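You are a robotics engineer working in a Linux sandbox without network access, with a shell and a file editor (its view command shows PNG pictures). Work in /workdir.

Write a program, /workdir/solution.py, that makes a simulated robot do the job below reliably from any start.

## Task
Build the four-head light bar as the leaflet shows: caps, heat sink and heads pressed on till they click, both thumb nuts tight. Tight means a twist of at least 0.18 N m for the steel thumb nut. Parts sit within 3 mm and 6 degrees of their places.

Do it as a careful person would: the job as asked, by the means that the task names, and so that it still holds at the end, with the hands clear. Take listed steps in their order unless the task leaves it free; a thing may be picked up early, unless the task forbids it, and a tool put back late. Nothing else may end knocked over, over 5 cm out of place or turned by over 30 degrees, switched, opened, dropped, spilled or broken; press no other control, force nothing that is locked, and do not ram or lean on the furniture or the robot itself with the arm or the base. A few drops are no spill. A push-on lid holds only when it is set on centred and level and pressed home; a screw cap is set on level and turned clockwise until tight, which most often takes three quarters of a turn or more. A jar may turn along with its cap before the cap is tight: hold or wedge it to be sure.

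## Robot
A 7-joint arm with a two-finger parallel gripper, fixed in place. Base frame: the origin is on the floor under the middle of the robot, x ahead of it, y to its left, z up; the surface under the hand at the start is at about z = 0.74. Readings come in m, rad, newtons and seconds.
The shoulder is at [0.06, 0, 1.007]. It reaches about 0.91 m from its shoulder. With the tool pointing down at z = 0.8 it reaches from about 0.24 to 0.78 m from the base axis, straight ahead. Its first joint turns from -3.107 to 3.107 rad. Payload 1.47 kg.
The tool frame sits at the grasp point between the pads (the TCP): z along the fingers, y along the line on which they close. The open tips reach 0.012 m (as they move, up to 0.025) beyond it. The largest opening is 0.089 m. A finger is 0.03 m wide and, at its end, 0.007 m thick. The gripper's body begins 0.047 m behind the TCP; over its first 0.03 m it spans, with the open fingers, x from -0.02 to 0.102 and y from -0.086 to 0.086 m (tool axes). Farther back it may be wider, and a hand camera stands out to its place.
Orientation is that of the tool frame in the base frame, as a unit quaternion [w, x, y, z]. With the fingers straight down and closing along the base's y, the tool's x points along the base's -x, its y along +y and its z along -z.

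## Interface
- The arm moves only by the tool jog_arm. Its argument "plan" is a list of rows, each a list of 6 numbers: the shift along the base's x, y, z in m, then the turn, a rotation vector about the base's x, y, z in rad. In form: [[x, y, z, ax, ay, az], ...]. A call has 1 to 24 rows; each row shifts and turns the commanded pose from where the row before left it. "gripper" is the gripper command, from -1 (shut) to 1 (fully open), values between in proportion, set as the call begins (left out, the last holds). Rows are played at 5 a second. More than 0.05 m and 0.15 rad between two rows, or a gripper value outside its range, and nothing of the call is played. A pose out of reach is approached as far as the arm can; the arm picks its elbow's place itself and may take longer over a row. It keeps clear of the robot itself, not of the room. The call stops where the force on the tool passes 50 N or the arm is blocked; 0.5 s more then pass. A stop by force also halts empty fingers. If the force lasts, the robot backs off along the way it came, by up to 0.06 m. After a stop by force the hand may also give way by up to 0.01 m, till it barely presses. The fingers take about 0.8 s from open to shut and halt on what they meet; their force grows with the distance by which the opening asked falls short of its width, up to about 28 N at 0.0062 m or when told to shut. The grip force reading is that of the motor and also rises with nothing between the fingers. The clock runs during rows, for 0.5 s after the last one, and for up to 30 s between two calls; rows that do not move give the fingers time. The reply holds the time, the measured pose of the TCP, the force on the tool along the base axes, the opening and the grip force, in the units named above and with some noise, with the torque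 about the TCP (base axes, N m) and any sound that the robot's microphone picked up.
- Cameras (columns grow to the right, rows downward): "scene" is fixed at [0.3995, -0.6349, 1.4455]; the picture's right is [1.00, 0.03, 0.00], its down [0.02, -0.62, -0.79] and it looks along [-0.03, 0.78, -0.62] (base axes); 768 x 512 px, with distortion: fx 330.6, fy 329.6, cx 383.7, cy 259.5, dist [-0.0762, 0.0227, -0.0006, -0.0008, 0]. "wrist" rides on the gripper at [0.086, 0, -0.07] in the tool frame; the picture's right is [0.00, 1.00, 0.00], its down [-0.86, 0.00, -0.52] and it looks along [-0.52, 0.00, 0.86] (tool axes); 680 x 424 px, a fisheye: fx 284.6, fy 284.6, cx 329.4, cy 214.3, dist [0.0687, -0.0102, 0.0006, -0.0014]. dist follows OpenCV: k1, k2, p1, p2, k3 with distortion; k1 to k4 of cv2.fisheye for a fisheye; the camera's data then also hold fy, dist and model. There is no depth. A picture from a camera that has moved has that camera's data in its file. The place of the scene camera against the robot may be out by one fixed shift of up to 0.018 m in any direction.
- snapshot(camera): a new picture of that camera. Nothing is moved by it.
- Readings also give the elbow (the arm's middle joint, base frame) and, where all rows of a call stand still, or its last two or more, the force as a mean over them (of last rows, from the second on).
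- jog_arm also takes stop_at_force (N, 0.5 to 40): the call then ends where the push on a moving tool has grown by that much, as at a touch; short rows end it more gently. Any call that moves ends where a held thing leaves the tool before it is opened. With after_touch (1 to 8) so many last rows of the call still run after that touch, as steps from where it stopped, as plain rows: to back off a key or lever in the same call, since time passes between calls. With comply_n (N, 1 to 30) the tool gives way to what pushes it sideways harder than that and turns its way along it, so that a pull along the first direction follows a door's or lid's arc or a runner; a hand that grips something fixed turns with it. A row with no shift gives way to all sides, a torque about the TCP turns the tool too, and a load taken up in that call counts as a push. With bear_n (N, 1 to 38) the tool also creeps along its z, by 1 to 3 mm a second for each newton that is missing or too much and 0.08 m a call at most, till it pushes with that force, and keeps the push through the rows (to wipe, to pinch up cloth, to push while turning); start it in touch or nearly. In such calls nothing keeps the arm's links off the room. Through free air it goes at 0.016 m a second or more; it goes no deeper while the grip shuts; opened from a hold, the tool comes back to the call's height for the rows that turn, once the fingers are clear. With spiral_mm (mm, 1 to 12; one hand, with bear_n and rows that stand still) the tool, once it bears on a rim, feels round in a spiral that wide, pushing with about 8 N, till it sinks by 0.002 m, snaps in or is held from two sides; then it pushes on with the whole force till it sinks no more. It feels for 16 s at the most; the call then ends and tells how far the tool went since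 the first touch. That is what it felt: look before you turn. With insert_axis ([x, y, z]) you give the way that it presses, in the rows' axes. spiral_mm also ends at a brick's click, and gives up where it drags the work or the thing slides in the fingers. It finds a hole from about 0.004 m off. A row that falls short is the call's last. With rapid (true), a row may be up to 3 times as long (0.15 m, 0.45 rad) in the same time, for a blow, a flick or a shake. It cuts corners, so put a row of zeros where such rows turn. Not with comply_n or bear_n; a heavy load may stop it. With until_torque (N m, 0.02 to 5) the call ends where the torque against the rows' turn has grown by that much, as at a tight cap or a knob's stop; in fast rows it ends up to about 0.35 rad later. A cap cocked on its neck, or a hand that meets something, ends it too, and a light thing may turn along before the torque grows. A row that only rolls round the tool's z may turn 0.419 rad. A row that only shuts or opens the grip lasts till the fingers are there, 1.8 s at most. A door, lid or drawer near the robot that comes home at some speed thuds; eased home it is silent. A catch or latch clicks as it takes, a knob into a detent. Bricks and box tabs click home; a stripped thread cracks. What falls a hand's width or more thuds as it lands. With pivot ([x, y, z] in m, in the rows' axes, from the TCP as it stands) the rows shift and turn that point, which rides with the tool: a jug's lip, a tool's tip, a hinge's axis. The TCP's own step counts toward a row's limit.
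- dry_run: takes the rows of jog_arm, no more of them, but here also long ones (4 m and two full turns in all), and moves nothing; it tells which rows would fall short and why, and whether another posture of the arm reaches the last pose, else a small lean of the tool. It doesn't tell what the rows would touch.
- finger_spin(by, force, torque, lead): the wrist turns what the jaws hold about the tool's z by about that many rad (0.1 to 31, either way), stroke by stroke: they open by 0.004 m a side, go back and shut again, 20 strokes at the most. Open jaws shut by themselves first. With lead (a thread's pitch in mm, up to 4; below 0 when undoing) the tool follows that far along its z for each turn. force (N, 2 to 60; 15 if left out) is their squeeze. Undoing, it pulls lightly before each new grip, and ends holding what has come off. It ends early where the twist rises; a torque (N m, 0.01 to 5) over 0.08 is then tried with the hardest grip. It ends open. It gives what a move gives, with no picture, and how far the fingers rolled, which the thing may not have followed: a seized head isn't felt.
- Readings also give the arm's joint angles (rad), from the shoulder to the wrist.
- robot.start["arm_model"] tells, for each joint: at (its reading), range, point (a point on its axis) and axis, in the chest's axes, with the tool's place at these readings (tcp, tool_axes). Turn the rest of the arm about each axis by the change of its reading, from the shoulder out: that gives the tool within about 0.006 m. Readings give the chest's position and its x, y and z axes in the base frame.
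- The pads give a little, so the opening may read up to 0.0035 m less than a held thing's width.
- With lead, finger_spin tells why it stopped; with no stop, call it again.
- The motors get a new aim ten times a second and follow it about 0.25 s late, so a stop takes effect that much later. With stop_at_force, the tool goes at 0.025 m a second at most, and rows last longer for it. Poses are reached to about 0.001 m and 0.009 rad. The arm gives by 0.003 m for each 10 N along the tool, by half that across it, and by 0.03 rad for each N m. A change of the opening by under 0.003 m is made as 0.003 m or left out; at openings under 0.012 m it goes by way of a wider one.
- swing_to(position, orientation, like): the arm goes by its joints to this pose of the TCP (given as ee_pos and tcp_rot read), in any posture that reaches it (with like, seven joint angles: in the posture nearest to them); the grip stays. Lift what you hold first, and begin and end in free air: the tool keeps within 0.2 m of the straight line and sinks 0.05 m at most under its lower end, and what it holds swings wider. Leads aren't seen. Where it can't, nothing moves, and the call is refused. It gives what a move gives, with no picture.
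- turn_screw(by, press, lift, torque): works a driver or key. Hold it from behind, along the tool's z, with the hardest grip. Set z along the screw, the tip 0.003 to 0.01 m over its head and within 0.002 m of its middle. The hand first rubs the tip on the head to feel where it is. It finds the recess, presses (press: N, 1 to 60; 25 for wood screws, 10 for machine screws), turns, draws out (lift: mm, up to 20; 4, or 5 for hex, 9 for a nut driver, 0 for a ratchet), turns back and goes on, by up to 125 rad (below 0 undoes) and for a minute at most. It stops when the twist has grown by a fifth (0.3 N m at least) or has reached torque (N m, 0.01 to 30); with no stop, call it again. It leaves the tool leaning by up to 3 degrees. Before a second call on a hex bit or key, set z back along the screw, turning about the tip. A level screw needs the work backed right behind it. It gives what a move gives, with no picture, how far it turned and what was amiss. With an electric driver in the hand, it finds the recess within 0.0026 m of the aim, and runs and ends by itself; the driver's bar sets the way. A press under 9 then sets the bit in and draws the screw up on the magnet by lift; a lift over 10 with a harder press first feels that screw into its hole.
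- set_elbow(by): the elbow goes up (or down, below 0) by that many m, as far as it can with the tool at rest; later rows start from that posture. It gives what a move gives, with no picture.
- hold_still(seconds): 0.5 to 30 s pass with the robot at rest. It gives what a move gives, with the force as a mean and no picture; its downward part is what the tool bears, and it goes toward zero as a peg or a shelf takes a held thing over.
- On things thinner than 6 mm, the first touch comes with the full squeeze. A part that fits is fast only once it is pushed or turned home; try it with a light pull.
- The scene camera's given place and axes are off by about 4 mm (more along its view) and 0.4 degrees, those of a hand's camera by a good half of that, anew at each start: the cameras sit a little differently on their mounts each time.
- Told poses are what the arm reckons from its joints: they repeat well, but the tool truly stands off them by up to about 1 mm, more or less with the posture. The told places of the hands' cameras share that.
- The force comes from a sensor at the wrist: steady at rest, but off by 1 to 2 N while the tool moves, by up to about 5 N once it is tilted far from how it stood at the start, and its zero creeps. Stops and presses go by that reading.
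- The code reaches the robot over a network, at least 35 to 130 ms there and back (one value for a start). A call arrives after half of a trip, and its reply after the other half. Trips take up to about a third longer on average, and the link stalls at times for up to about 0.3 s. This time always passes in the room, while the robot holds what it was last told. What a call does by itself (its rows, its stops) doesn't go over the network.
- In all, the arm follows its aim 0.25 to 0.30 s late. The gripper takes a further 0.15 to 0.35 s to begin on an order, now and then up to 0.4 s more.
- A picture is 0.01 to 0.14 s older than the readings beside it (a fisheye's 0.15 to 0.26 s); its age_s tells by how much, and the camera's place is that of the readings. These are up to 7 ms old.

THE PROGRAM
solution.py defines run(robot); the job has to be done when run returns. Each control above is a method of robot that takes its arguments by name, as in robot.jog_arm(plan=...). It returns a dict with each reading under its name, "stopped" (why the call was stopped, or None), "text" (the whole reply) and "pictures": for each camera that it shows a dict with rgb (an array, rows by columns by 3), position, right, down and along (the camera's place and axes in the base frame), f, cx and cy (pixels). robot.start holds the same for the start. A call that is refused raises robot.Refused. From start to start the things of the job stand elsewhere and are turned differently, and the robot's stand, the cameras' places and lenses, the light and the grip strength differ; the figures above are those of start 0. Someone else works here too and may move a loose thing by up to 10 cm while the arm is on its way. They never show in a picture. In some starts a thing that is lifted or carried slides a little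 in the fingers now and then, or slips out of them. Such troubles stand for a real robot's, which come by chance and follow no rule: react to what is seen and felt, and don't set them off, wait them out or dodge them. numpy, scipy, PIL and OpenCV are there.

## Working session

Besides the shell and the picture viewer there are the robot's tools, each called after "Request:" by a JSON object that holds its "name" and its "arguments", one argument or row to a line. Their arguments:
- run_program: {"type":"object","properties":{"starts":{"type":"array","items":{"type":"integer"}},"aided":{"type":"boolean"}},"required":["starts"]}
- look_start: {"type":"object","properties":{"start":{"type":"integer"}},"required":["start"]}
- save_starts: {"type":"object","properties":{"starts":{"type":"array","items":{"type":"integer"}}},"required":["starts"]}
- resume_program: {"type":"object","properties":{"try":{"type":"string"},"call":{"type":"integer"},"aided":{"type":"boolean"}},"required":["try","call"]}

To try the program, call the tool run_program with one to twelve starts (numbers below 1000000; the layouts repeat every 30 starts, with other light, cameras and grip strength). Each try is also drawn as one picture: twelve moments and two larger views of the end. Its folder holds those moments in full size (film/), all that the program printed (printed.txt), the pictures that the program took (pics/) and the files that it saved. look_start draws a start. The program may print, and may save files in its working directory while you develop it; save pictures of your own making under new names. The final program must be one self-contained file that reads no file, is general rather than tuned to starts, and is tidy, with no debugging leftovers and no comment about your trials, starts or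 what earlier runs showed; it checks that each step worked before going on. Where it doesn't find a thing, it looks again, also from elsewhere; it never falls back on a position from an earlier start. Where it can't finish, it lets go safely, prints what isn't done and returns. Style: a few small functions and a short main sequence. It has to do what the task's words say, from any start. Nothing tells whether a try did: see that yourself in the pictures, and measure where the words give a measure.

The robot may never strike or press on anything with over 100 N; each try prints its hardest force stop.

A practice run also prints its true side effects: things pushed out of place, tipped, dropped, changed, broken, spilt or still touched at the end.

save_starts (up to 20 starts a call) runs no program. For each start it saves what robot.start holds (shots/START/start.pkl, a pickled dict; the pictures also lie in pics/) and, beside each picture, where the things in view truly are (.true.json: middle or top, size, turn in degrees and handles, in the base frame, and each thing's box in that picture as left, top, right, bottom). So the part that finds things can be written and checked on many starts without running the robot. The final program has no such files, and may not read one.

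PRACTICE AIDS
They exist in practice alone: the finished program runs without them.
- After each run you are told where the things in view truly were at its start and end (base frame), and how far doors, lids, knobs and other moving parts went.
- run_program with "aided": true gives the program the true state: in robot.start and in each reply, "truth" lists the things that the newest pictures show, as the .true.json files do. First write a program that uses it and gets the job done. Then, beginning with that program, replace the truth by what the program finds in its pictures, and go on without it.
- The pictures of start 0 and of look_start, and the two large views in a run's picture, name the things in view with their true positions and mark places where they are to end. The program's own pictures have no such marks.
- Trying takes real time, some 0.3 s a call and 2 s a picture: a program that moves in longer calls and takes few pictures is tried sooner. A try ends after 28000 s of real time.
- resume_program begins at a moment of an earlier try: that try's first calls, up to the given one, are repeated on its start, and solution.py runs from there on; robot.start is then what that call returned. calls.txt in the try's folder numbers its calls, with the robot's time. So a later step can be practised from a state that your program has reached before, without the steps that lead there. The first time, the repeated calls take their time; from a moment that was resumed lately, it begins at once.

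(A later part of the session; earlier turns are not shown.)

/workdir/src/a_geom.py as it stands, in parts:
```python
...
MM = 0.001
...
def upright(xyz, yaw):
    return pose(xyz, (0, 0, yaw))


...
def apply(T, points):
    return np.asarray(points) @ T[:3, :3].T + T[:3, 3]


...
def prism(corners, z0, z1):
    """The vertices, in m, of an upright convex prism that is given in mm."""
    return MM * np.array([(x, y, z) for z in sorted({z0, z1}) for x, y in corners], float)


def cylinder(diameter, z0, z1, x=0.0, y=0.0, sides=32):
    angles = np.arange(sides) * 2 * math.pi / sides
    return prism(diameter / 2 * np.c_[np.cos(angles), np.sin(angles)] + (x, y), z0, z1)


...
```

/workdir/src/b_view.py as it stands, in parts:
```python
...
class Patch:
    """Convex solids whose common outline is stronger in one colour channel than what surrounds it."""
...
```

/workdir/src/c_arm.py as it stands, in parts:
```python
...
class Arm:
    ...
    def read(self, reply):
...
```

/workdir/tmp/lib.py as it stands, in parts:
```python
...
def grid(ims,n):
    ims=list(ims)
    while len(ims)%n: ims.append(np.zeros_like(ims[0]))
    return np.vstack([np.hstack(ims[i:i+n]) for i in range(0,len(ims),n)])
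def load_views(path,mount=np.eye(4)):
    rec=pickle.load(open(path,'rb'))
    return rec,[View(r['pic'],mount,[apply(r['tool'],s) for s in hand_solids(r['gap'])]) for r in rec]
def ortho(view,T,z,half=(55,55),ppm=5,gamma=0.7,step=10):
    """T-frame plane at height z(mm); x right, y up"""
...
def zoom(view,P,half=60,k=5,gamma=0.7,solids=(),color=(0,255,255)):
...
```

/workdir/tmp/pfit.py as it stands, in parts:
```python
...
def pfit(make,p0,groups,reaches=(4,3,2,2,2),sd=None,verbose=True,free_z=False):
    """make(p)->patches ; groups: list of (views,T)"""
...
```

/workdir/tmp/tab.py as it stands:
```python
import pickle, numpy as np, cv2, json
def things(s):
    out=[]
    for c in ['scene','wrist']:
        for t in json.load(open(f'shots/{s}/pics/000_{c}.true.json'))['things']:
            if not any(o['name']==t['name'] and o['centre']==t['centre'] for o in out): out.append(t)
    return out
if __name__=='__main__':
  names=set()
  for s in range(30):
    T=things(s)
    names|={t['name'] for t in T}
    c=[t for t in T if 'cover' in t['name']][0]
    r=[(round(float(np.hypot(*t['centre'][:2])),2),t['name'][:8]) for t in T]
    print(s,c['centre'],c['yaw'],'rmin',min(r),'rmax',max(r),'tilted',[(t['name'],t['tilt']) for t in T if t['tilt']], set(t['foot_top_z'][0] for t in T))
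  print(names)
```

View /workdir/tmp/l0.png

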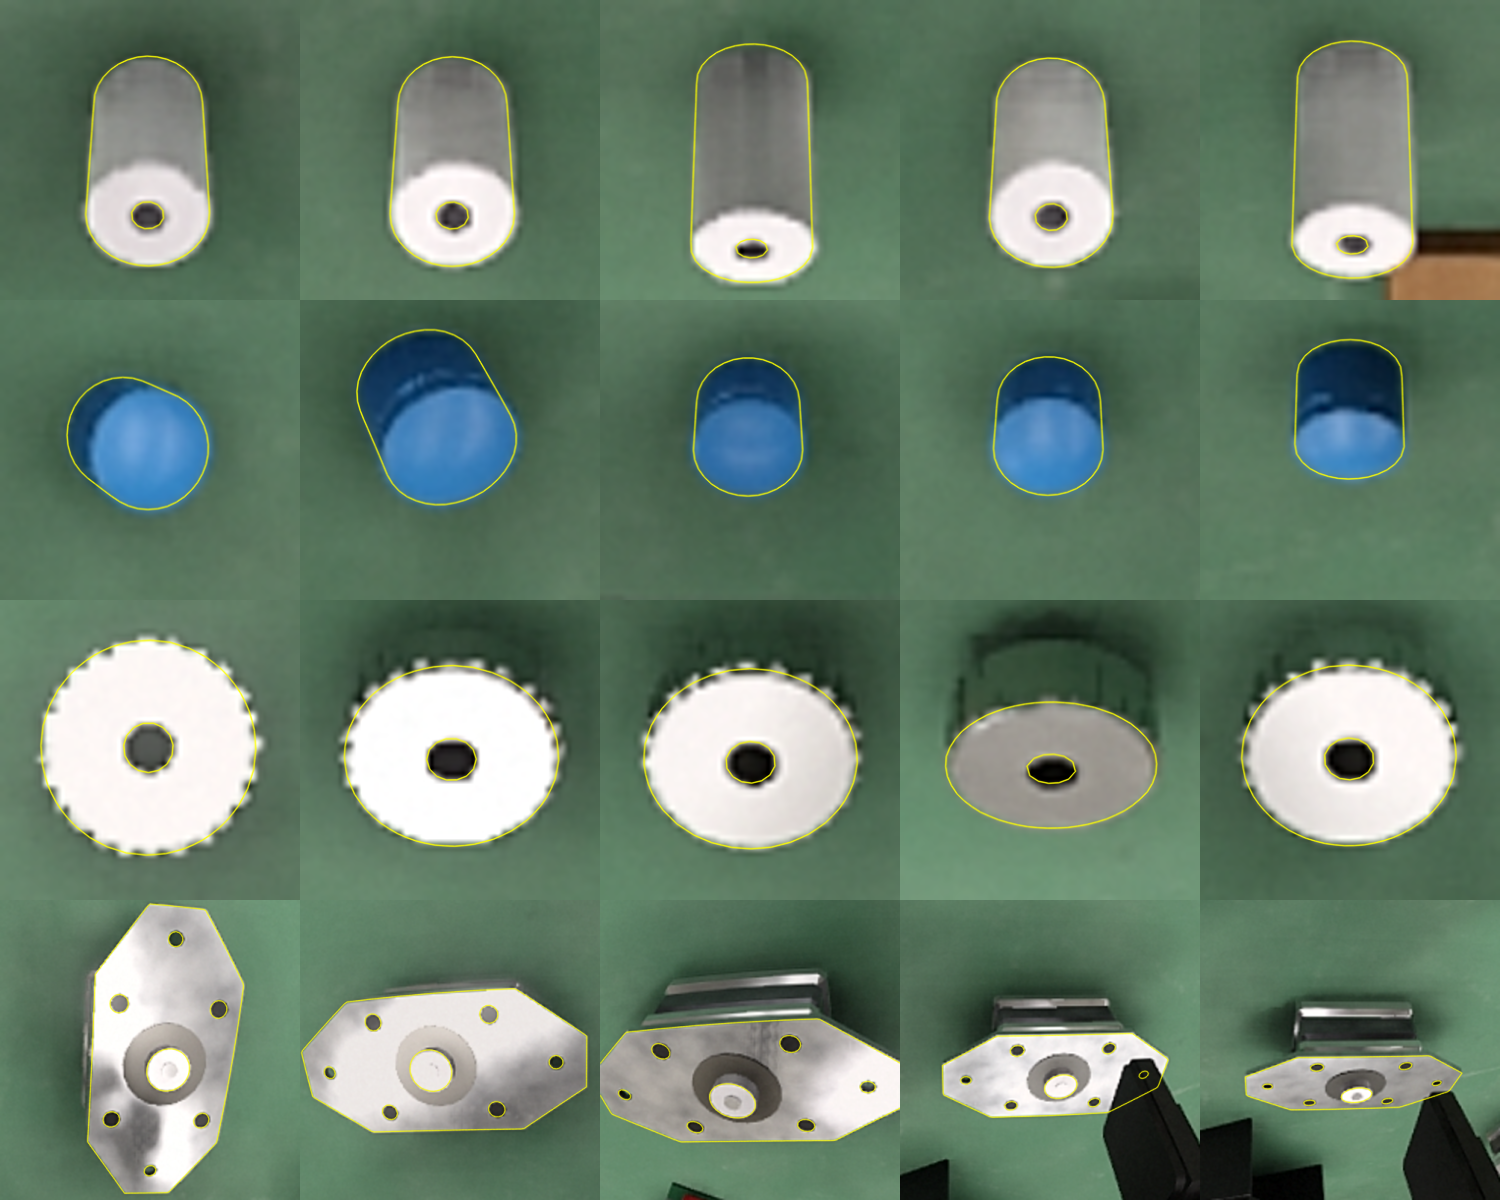

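View /workdir/tmp/l1.png

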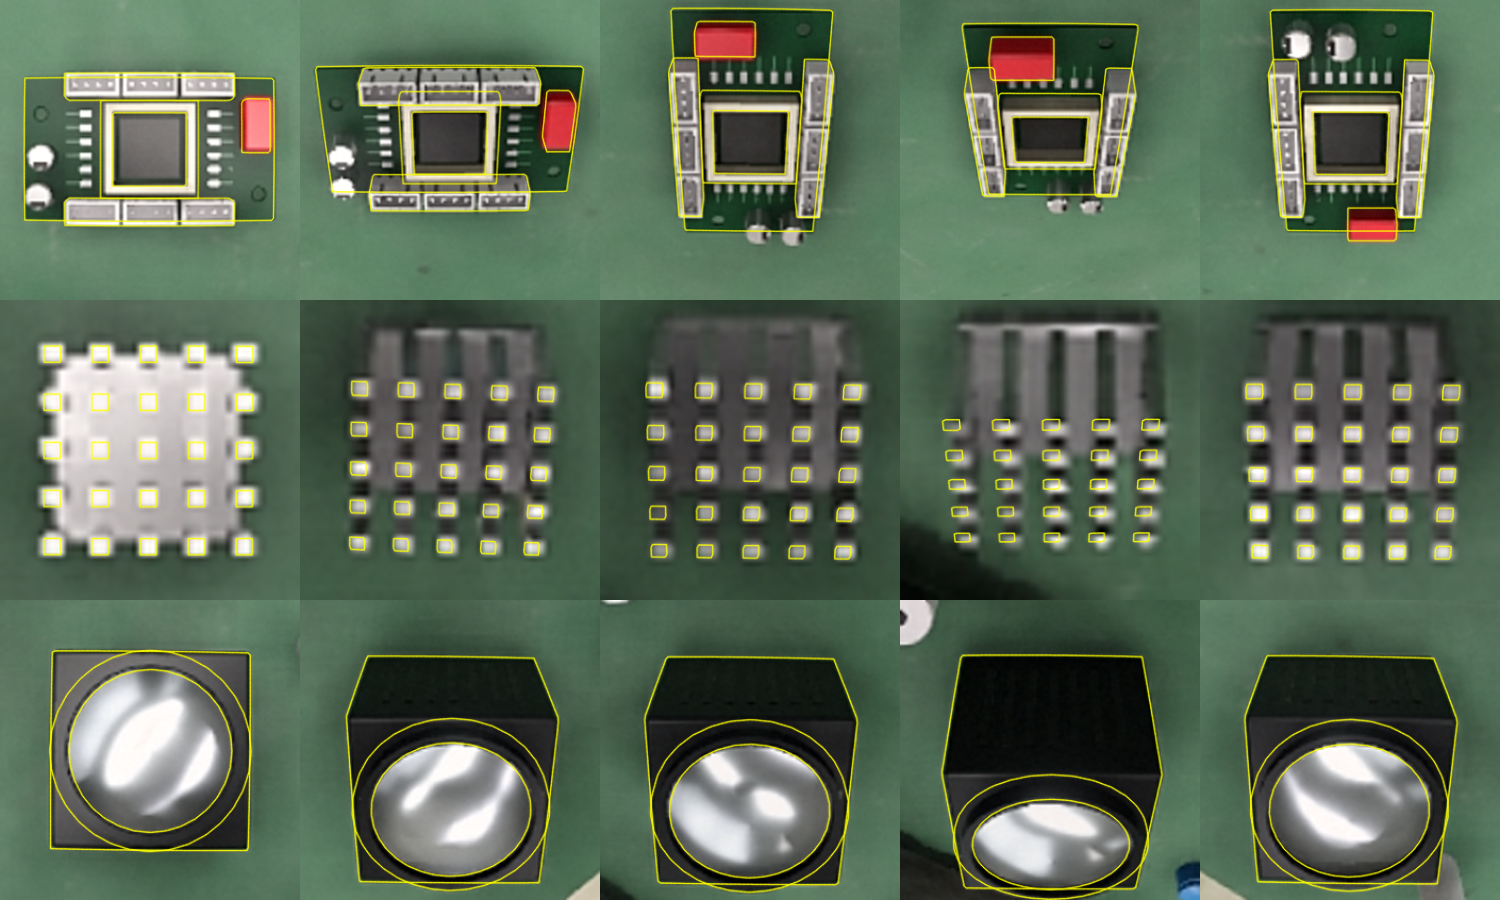

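```bash
cd /workdir; cat > tmp/t5.py <<'E'
import sys; sys.path.insert(0,'tmp')
from tab import *
import math
for s in range(30):
    st=pickle.load(open(f'shots/{s}/start.pkl','rb'))
    sh=np.array(st['chest position'])+st['arm_model']['point'][1]
    out=[]
    for t in things(s):
        d=np.array(t['centre'][:2])-sh[:2]; r=np.hypot(*d); b=math.degrees(math.atan2(d[1],d[0]))
        if r>0.70:
            n=t['name'].split()[-1]
            rel=(t['yaw']+(90 if n=='board' else 0)-b+90)%180-90
            if n=='head': rel=(rel+45)%90-45
            out.append(f"{n} {r:.3f}"+(f" ({rel:.0f})" if n in('motor','board','head','cover') else ''))
    print(s,sh.round(3),', '.join(out))
E
python3 tmp/t5.py
cat > tmp/t3.py <<'E'
exec(open('tmp/lib.py').read())
bar,mount=pickle.load(open('tmp/cal21.pkl','rb'))
rec,V=load_views('runs/008_start21/rec.pkl',mount)
T=upright((0.662,-0.13,0.741),math.radians(-90))
ims=[ortho(V[i],T,50,(250,80),3,0.5,step=20) for i in (52,54)]
cv2.imwrite('tmp/l0.png',np.vstack(ims))
ims=[zoom(V[i],apply(T,np.array(p)*MM),110,3,0.45) for i,p in ((55,(0,0,50)),(56,(200,0,40)),(57,(-200,0,40)),(3,(0,0,50)))]
cv2.imwrite('tmp/l1.png',grid(ims,2))
E
python3 tmp/t3.py
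```

```text
0 [0.06  0.    1.007] sleeve 0.767, motor 0.803 (-45), board 0.846 (-63), cap 0.757, cap 0.713, head 0.745 (-22)
1 [ 0.06  -0.     1.007] board 0.756 (15)
2 [0.06  0.    1.007] motor 0.745 (2), board 0.864 (10)
3 [0.06  0.    1.007] sleeve 0.713, motor 0.746 (-46), board 0.826 (32), cover 0.709 (77), cap 0.741
4 [0.06  0.    1.007] motor 0.736 (50), board 0.839 (-19)
5 [ 0.06  -0.     1.007] motor 0.845 (78), board 0.734 (80), cover 0.751 (81)
6 [0.06  0.    1.007] motor 0.784 (-26), head 0.826 (-32)
7 [0.06  0.    1.007] motor 0.759 (25), cap 0.721, head 0.819 (-19)
8 [0.06  0.    1.007] motor 0.796 (46), motor 0.767 (-84), cap 0.736
9 [ 0.06  -0.     1.007] motor 0.825 (-78), board 0.725 (24)
10 [0.06  0.    1.007] motor 0.722 (-32), board 0.808 (26)
11 [0.06  0.    1.007] sleeve 0.849, motor 0.775 (39), board 0.791 (67)
12 [0.06  0.    1.007] motor 0.719 (-36)
13 [0.06  0.    1.007] motor 0.775 (85), motor 0.711 (-58)
14 [0.06  0.    1.007] motor 0.818 (-59), motor 0.781 (88), cap 0.709, head 0.814 (35)
15 [0.06  0.    1.007] motor 0.873 (28), board 0.792 (41), head 0.750 (-29)
16 [0.06  0.    1.007] 
17 [ 0.06  -0.     1.007] motor 0.748 (-35), cover 0.721 (-80), cap 0.784
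18 [0.06  0.    1.007] head 0.785 (-24)
19 [0.06  0.    1.007] sleeve 0.749, board 0.754 (-40), cover 0.702 (89)
20 [0.06  0.    1.007] motor 0.721 (-74)
21 [ 0.06  -0.     1.007] motor 0.724 (-60)
22 [0.06  0.    1.007] sleeve 0.776, motor 0.763 (42), board 0.725 (-47)
23 [0.06  0.    1.007] sleeve 0.703, motor 0.701 (41), board 0.835 (17)
24 [0.06  0.    1.007] sleeve 0.729, motor 0.740 (-65), head 0.705 (-26)
25 [ 0.06  -0.     1.007] motor 0.719 (69), board 0.769 (-45)
26 [0.06  0.    1.007] motor 0.750 (-69), motor 0.791 (60)
27 [0.06  0.    1.007] sleeve 0.721, head 0.703 (39)
28 [0.06  0.    1.007] motor 0.701 (-87), board 0.791 (-45), cover 0.721 (84)
29 [0.06  0.    1.007] board 0.778 (37), cap 0.760, head 0.863 (-44)
```

View /workdir/tmp/l0.png

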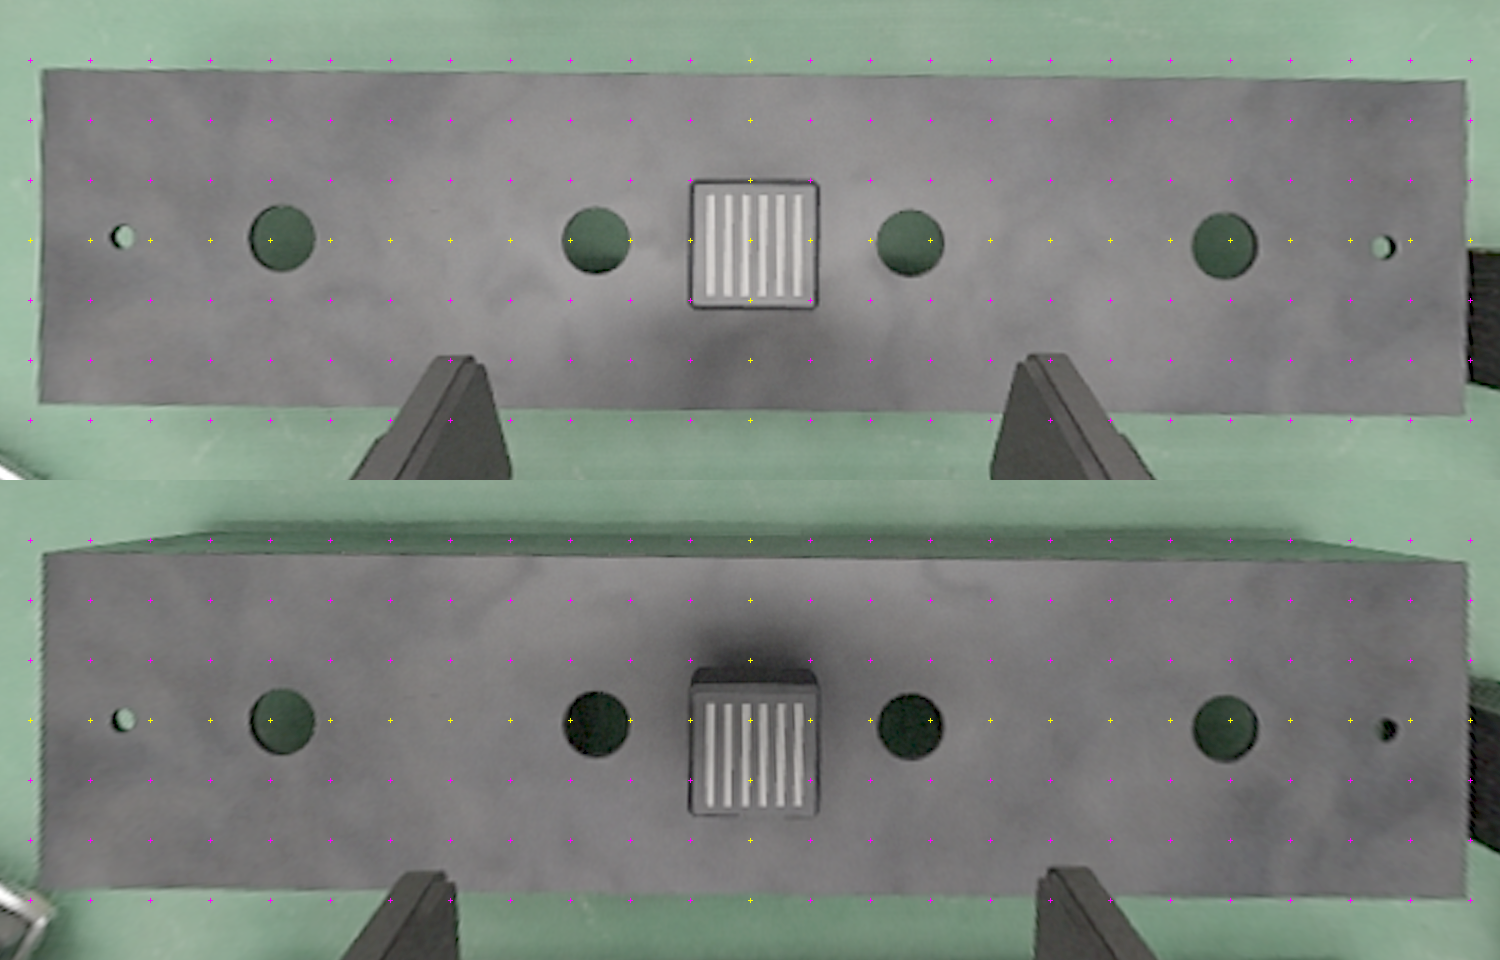

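View /workdir/tmp/l1.png

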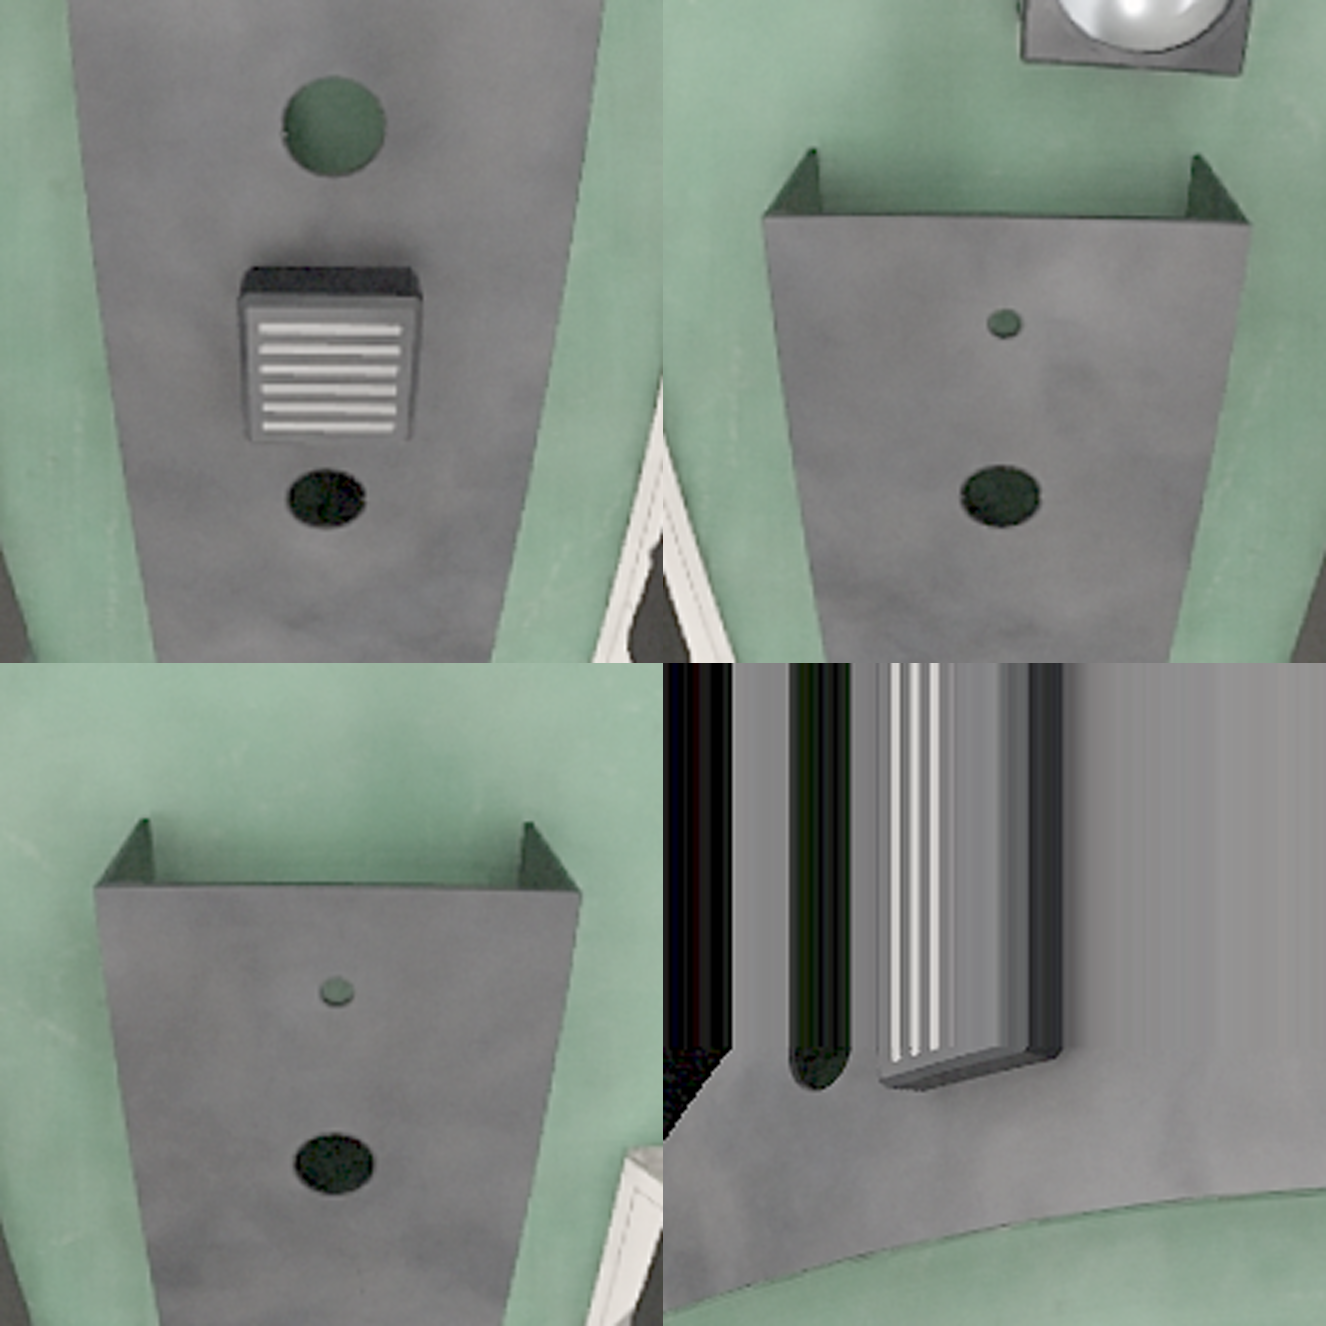

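```bash
cd /workdir; cat > tmp/t4.py <<'E'
exec(open('tmp/pfit.py').read())
bar,mount=pickle.load(open('tmp/cal21.pkl','rb'))
rec,V=load_views('runs/008_start21/rec.pkl',mount)
Z=bar[2,3]; R=math.radians
def at(x,y,yaw=0): return upright((x+0.001,y,Z),R(yaw))
def rect(l,w,z0,z1,x=0,y=0): return prism([(x+sx*l/2,y+sy*w/2) for sx,sy in ((1,1),(-1,1),(-1,-1),(1,-1))],z0,z1)
ims=[]
def show(make,p,views,T,P,half=50,k=3,g=0.6):
    for v in views: ims.append(cv2.resize(zoom(v,apply(T,np.array(P)*MM),half,k,g,[apply(T,s) for q in make(p) for s in q.solids]),(360,360),interpolation=cv2.INTER_AREA))
mk=lambda p:[Patch('grey',[rect(p['l'],p['w'],p['h'],p['h'])]),
 Patch('dark',[cylinder(p['d'],p['h'],p['h'],s*x) for s in (-1,1) for x in (p['x1'],p['x2'])]),
 Patch('bright',[rect(p['sw'],p['sl'],p['sh'],p['sh'],(i-2.5)*p['sp']) for i in range(6)])]
vs=V[51:58]
p,(T,)=pfit(mk,dict(l=470,w=111,h=52,d=22,x1=52,x2=155.5,sw=2.3,sl=31,sh=72,sp=5.2),[(vs,at(0.662,-0.1305,-90.4))],(5,4,3,2,2,2)); show(mk,p,[V[52],V[54],V[55],V[51]],T,(0,0,60),80,3)
mk2=lambda q:mk(p)+[Patch('dark',[rect(q['f'],q['f2'],p['h'],q['fh'])])]
q,_=pfit(mk2,dict(f=40,f2=40,fh=71),[(vs,T)]); show(mk2,q,[V[52],V[54],V[55],V[51]],T,(0,0,60),80,3)
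mk=lambda p:[Patch('dark',[cylinder(p['d'],40,p['h'],s*p['x'],t*p['y'],12) for s in (-1,1) for t in (-1,1)])]
vs=V[1:11]
p,(T,)=pfit(mk,dict(d=3.2,h=79,x=103.6,y=37),[(vs,bar)],(2,2,2,2)); show(mk,p,[V[3],V[5],V[7],V[9]],T,(103,0,60),70,4,1.0)
mk=lambda p:[Patch('bright',[cylinder(p['d'],p['h'],p['h'],s*p['x'],0,12) for s in (-1,1)])]
p,(T,)=pfit(mk,dict(d=6,h=102,x=208),[(vs,bar)],(2,2,2,2)); show(mk,p,[V[2],V[3],V[10],V[5]],T,(208,0,90),40,6,1.0)
cv2.imwrite('tmp/l0.png',grid(ims,4))
E
python3 tmp/t4.py
```

```text
{'l': 469.42, 'w': 110.75, 'h': 52.55, 'd': 22.49, 'x1': 51.74, 'x2': 155.19, 'sw': 2.07, 'sl': 29.56, 'sh': 70.9, 'sp': 5.2} bloom 0.08 share 0.71 [([661.4, -130.9, 741.0], -90.5)]
{'f': 38.93, 'f2': 39.32, 'fh': 73.15} bloom 0.08 share 0.68 [([661.5, -130.9, 741.0], -90.5)]
{'d': 3.88, 'h': 78.07, 'x': 103.47, 'y': 37.04} bloom 0.03 share 0.82 [([485.3, -150.0, 741.0], -90.0)]
{'d': 4.02, 'h': 102.07, 'x': 207.88} bloom -0.01 share 0.62 [([485.4, -149.8, 741.0], -90.0)]
```

View /workdir/tmp/l0.png

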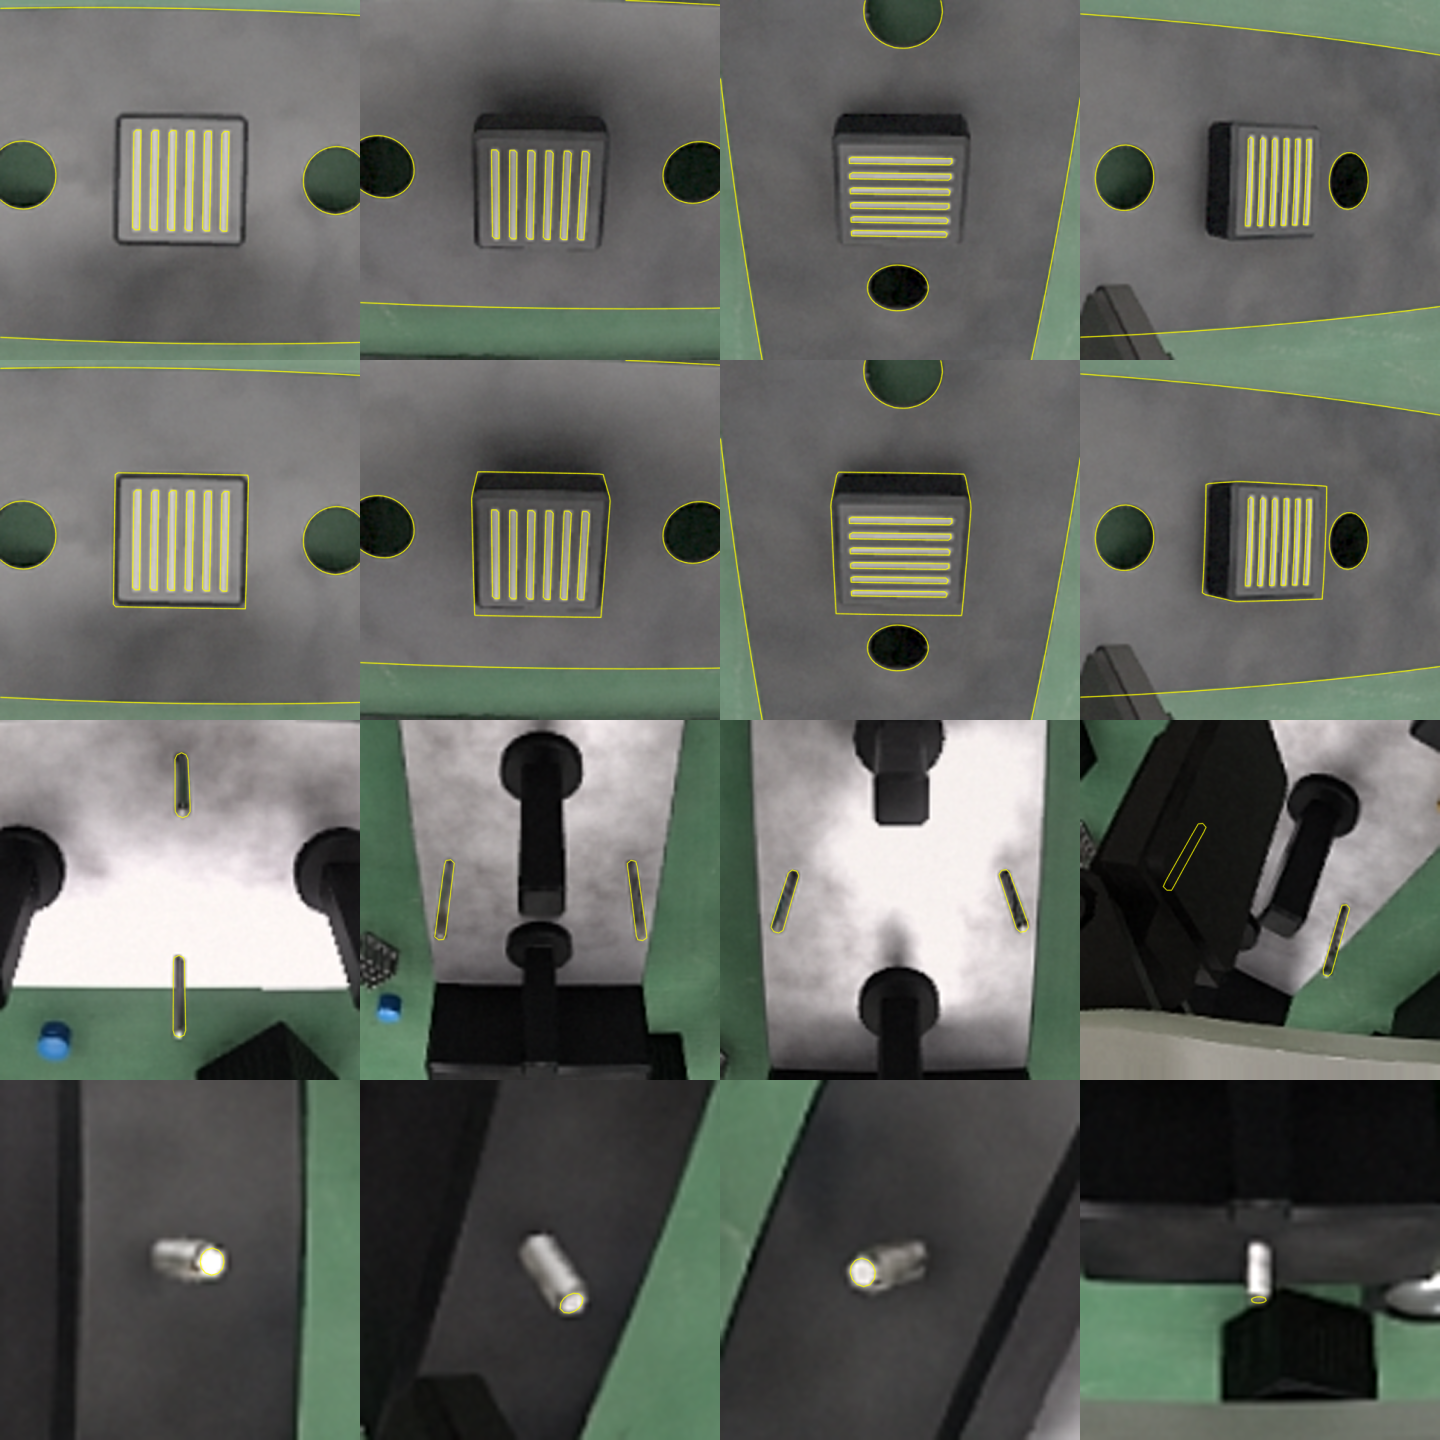

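Request:
{"name": "look_start", "arguments": {
  "start": 16
}}

```text
time_s: 0.0
ee_pos: [0.3604, 0.0489, 1.0953]
tcp_rot: [0.0, -0.001, 1.0, 0.0]
force: [0.0, 0.0, 0.0]
moment: [0.0, 0.0, 0.0]
finger_gap: 0.0887
grasp_force: 0.1
joint angles: [1.333, -0.895, -0.682, 2.159, -0.522, 1.728, -2.37]
elbow: [0.044, -0.2048, 1.222]
chest position: [0.0001, 0.0001, 1.007]
chest axes: [[1.0, 0.0004, 0.0], [-0.0004, 1.0, 0.0], [0.0, 0.0, 1.0]]
pictures: runs/009_start16/pics/000_scene.png, runs/009_start16/pics/000_wrist.png
```

```bash
cd /workdir; python3 -c "
import sys; sys.path.insert(0,'tmp')
from tab import things
for t in things(16): print(t['name'],t['centre'],t['yaw'])
import pickle
s=pickle.load(open('shots/16/start.pkl','rb')); print(s.keys()); print(s['text']); print(s['arm_model'])
r=pickle.load(open('runs/008_start21/rec.pkl','rb')); print(r[3]['truth'])
"; tail -5 runs/008_start21/calls.txt
```

```text
white spacer sleeve [0.374, 0.265, 0.754] 144.0
white spacer sleeve [0.405, 0.304, 0.754] 84.0
white spacer sleeve [0.394, 0.346, 0.754] 142.0
white spacer sleeve [0.391, -0.073, 0.754] -10.0
tilt motor [0.57, 0.458, 0.757] -172.0
tilt motor [0.412, 0.499, 0.757] 170.0
small control board [0.633, 0.304, 0.746] 147.0
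long bar cover [0.661, -0.018, 0.776] -88.0
blue stud cap [0.348, 0.322, 0.747] -142.0
blue stud cap [0.329, 0.044, 0.747] 97.0
blue stud cap [0.573, -0.287, 0.747] 13.0
blue stud cap [0.327, -0.031, 0.747] -11.0
heat sink [0.369, 0.035, 0.749] 24.0
steel thumb nut [0.33, 0.144, 0.747] 162.0
steel thumb nut [0.407, -0.285, 0.747] -161.0
pixel head [0.481, -0.237, 0.765] -175.0
dict_keys(['stopped', 'text', 'time_s', 'ee_pos', 'tcp_rot', 'force', 'moment', 'finger_gap', 'grasp_force', 'joint angles', 'elbow', 'chest position', 'chest axes', 'pictures', 'arm_model'])
time_s: 0.0
ee_pos: [0.3604, 0.0489, 1.0953]
tcp_rot: [0.0, -0.001, 1.0, 0.0]
force: [0.0, 0.0, 0.0]
moment: [0.0, 0.0, 0.0]
finger_gap: 0.0887
grasp_force: 0.1
joint angles: [1.333, -0.895, -0.682, 2.159, -0.522, 1.728, -2.37]
elbow: [0.044, -0.2048, 1.222]
chest position: [0.0001, 0.0001, 1.007]
chest axes: [[1.0, 0.0004, 0.0], [-0.0004, 1.0, 0.0], [0.0, 0.0, 1.0]]
{'at': [1.33291, -0.89466, -0.68312, 2.15862, -0.5215, 1.72857, -2.37016], 'range': [[-3.05433, 3.05433], [-2.02458, 2.05949], [-3.05433, 3.05433], [-0.05236, 3.15905], [-3.05433, 3.05433], [-1.65806, 3.10669], [-3.05433, 3.05433]], 'point': [[0.06, 0.0, 0.0], [0.06, 0.0, 0.0], [0.0062, -0.2221, 0.1834], [0.0444, -0.2051, 0.2151], [0.3061, -0.0041, 0.335], [0.3061, -0.0041, 0.335], [0.3605, 0.0489, 0.238]], 'axis': [[0.0, 0.0, 1.0], [-0.9718, 0.2356, 0.0], [-0.1838, -0.758, 0.6258], [-0.6607, 0.5666, 0.4923], [0.7075, 0.6892, 0.1563], [-0.6978, 0.7163, 0.0002], [-0.0007, -0.0004, -1.0]], 'slides': [False, False, False, False, False, False, False], 'tcp': [0.3604, 0.0489, 0.0882], 'tool_axes': [[-1.0, -0.0009, 0.0007], [-0.0009, 1.0, -0.0004], [-0.0007, -0.0004, -1.0]]}
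[{'name': 'white spacer sleeve', 'centre': [0.322, 0.159, 0.754], 'size': [0.015, 0.015, 0.028], 'yaw': -7.0, 'tilt': 0, 'foot_top_z': [0.74, 0.767]}, {'name': 'white spacer sleeve', 'centre': [0.357, 0.07, 0.754], 'size': [0.015, 0.015, 0.028], 'yaw': -27.0, 'tilt': 0, 'foot_top_z': [0.74, 0.767]}, {'name': 'white spacer sleeve', 'centre': [0.324, 0.24, 0.754], 'size': [0.015, 0.015, 0.028], 'yaw': 158.0, 'tilt': 0, 'foot_top_z': [0.74, 0.767]}, {'name': 'white spacer sleeve', 'centre': [0.33, -0.358, 0.754], 'size': [0.015, 0.015, 0.028], 'yaw': 74.0, 'tilt': 0, 'foot_top_z': [0.74, 0.767]}, {'name': 'tilt motor', 'centre': [0.733, 0.268, 0.757], 'size': [0.092, 0.044, 0.034], 'yaw': 142.0, 'tilt': 0, 'foot_top_z': [0.74, 0.774]}, {'name': 'tilt motor', 'centre': [0.5, 0.179, 0.757], 'size': [0.092, 0.044, 0.034], 'yaw': -123.0, 'tilt': 0, 'foot_top_z': [0.74, 0.774]}, {'name': 'small control board', 'centre': [0.476, 0.327, 0.746], 'size': [0.05, 0.088, 0.012], 'yaw': -157.0, 'tilt': 0, 'foot_top_z': [0.74, 0.752]}, {'name': 'long bar cover', 'centre': [0.662, -0.13, 0.776], 'size': [0.47, 0.111, 0.072], 'yaw': -90.0, 'tilt': 0, 'foot_top_z': [0.74, 0.812]}, {'name': 'blue stud cap', 'centre': [0.378, -0.199, 0.747], 'size': [0.014, 0.014, 0.014], 'yaw': -140.0, 'tilt': 0, 'foot_top_z': [0.74, 0.753]}, {'name': 'blue stud cap', 'centre': [0.305, 0.003, 0.747], 'size': [0.014, 0.014, 0.014], 'yaw': -22.0, 'tilt': 0, 'foot_top_z': [0.74, 0.753]}, {'name': 'blue stud cap', 'centre': [0.478, -0.468, 0.747], 'size': [0.014, 0.014, 0.014], 'yaw': 120.0, 'tilt': 0, 'foot_top_z': [0.74, 0.753]}, {'name': 'blue stud cap', 'centre': [0.396, -0.419, 0.747], 'size': [0.014, 0.014, 0.014], 'yaw': 79.0, 'tilt': 0, 'foot_top_z': [0.74, 0.753]}, {'name': 'heat sink', 'centre': [0.392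, -0.367, 0.749], 'size': [0.024, 0.024, 0.018], 'yaw': -137.0, 'tilt': 0, 'foot_top_z': [0.74, 0.758]}, {'name': 'steel thumb nut', 'centre': [0.418, 0.142, 0.747], 'size': [0.026, 0.026, 0.015], 'yaw': -88.0, 'tilt': 0, 'foot_top_z': [0.74, 0.755]}, {'name': 'steel thumb nut', 'centre': [0.327, -0.136, 0.747], 'size': [0.026, 0.026, 0.015], 'yaw': -46.0, 'tilt': 0, 'foot_top_z': [0.74, 0.755]}, {'name': 'pixel head', 'centre': [0.352, -0.297, 0.765], 'size': [0.05, 0.05, 0.05], 'yaw': 130.0, 'tilt': 0, 'foot_top_z': [0.74, 0.79]}]
300 395.1 s jog_arm
301 396.7 s jog_arm
302 397.5 s jog_arm
303 398.6 s jog_arm
304 398.6 s snapshot
```

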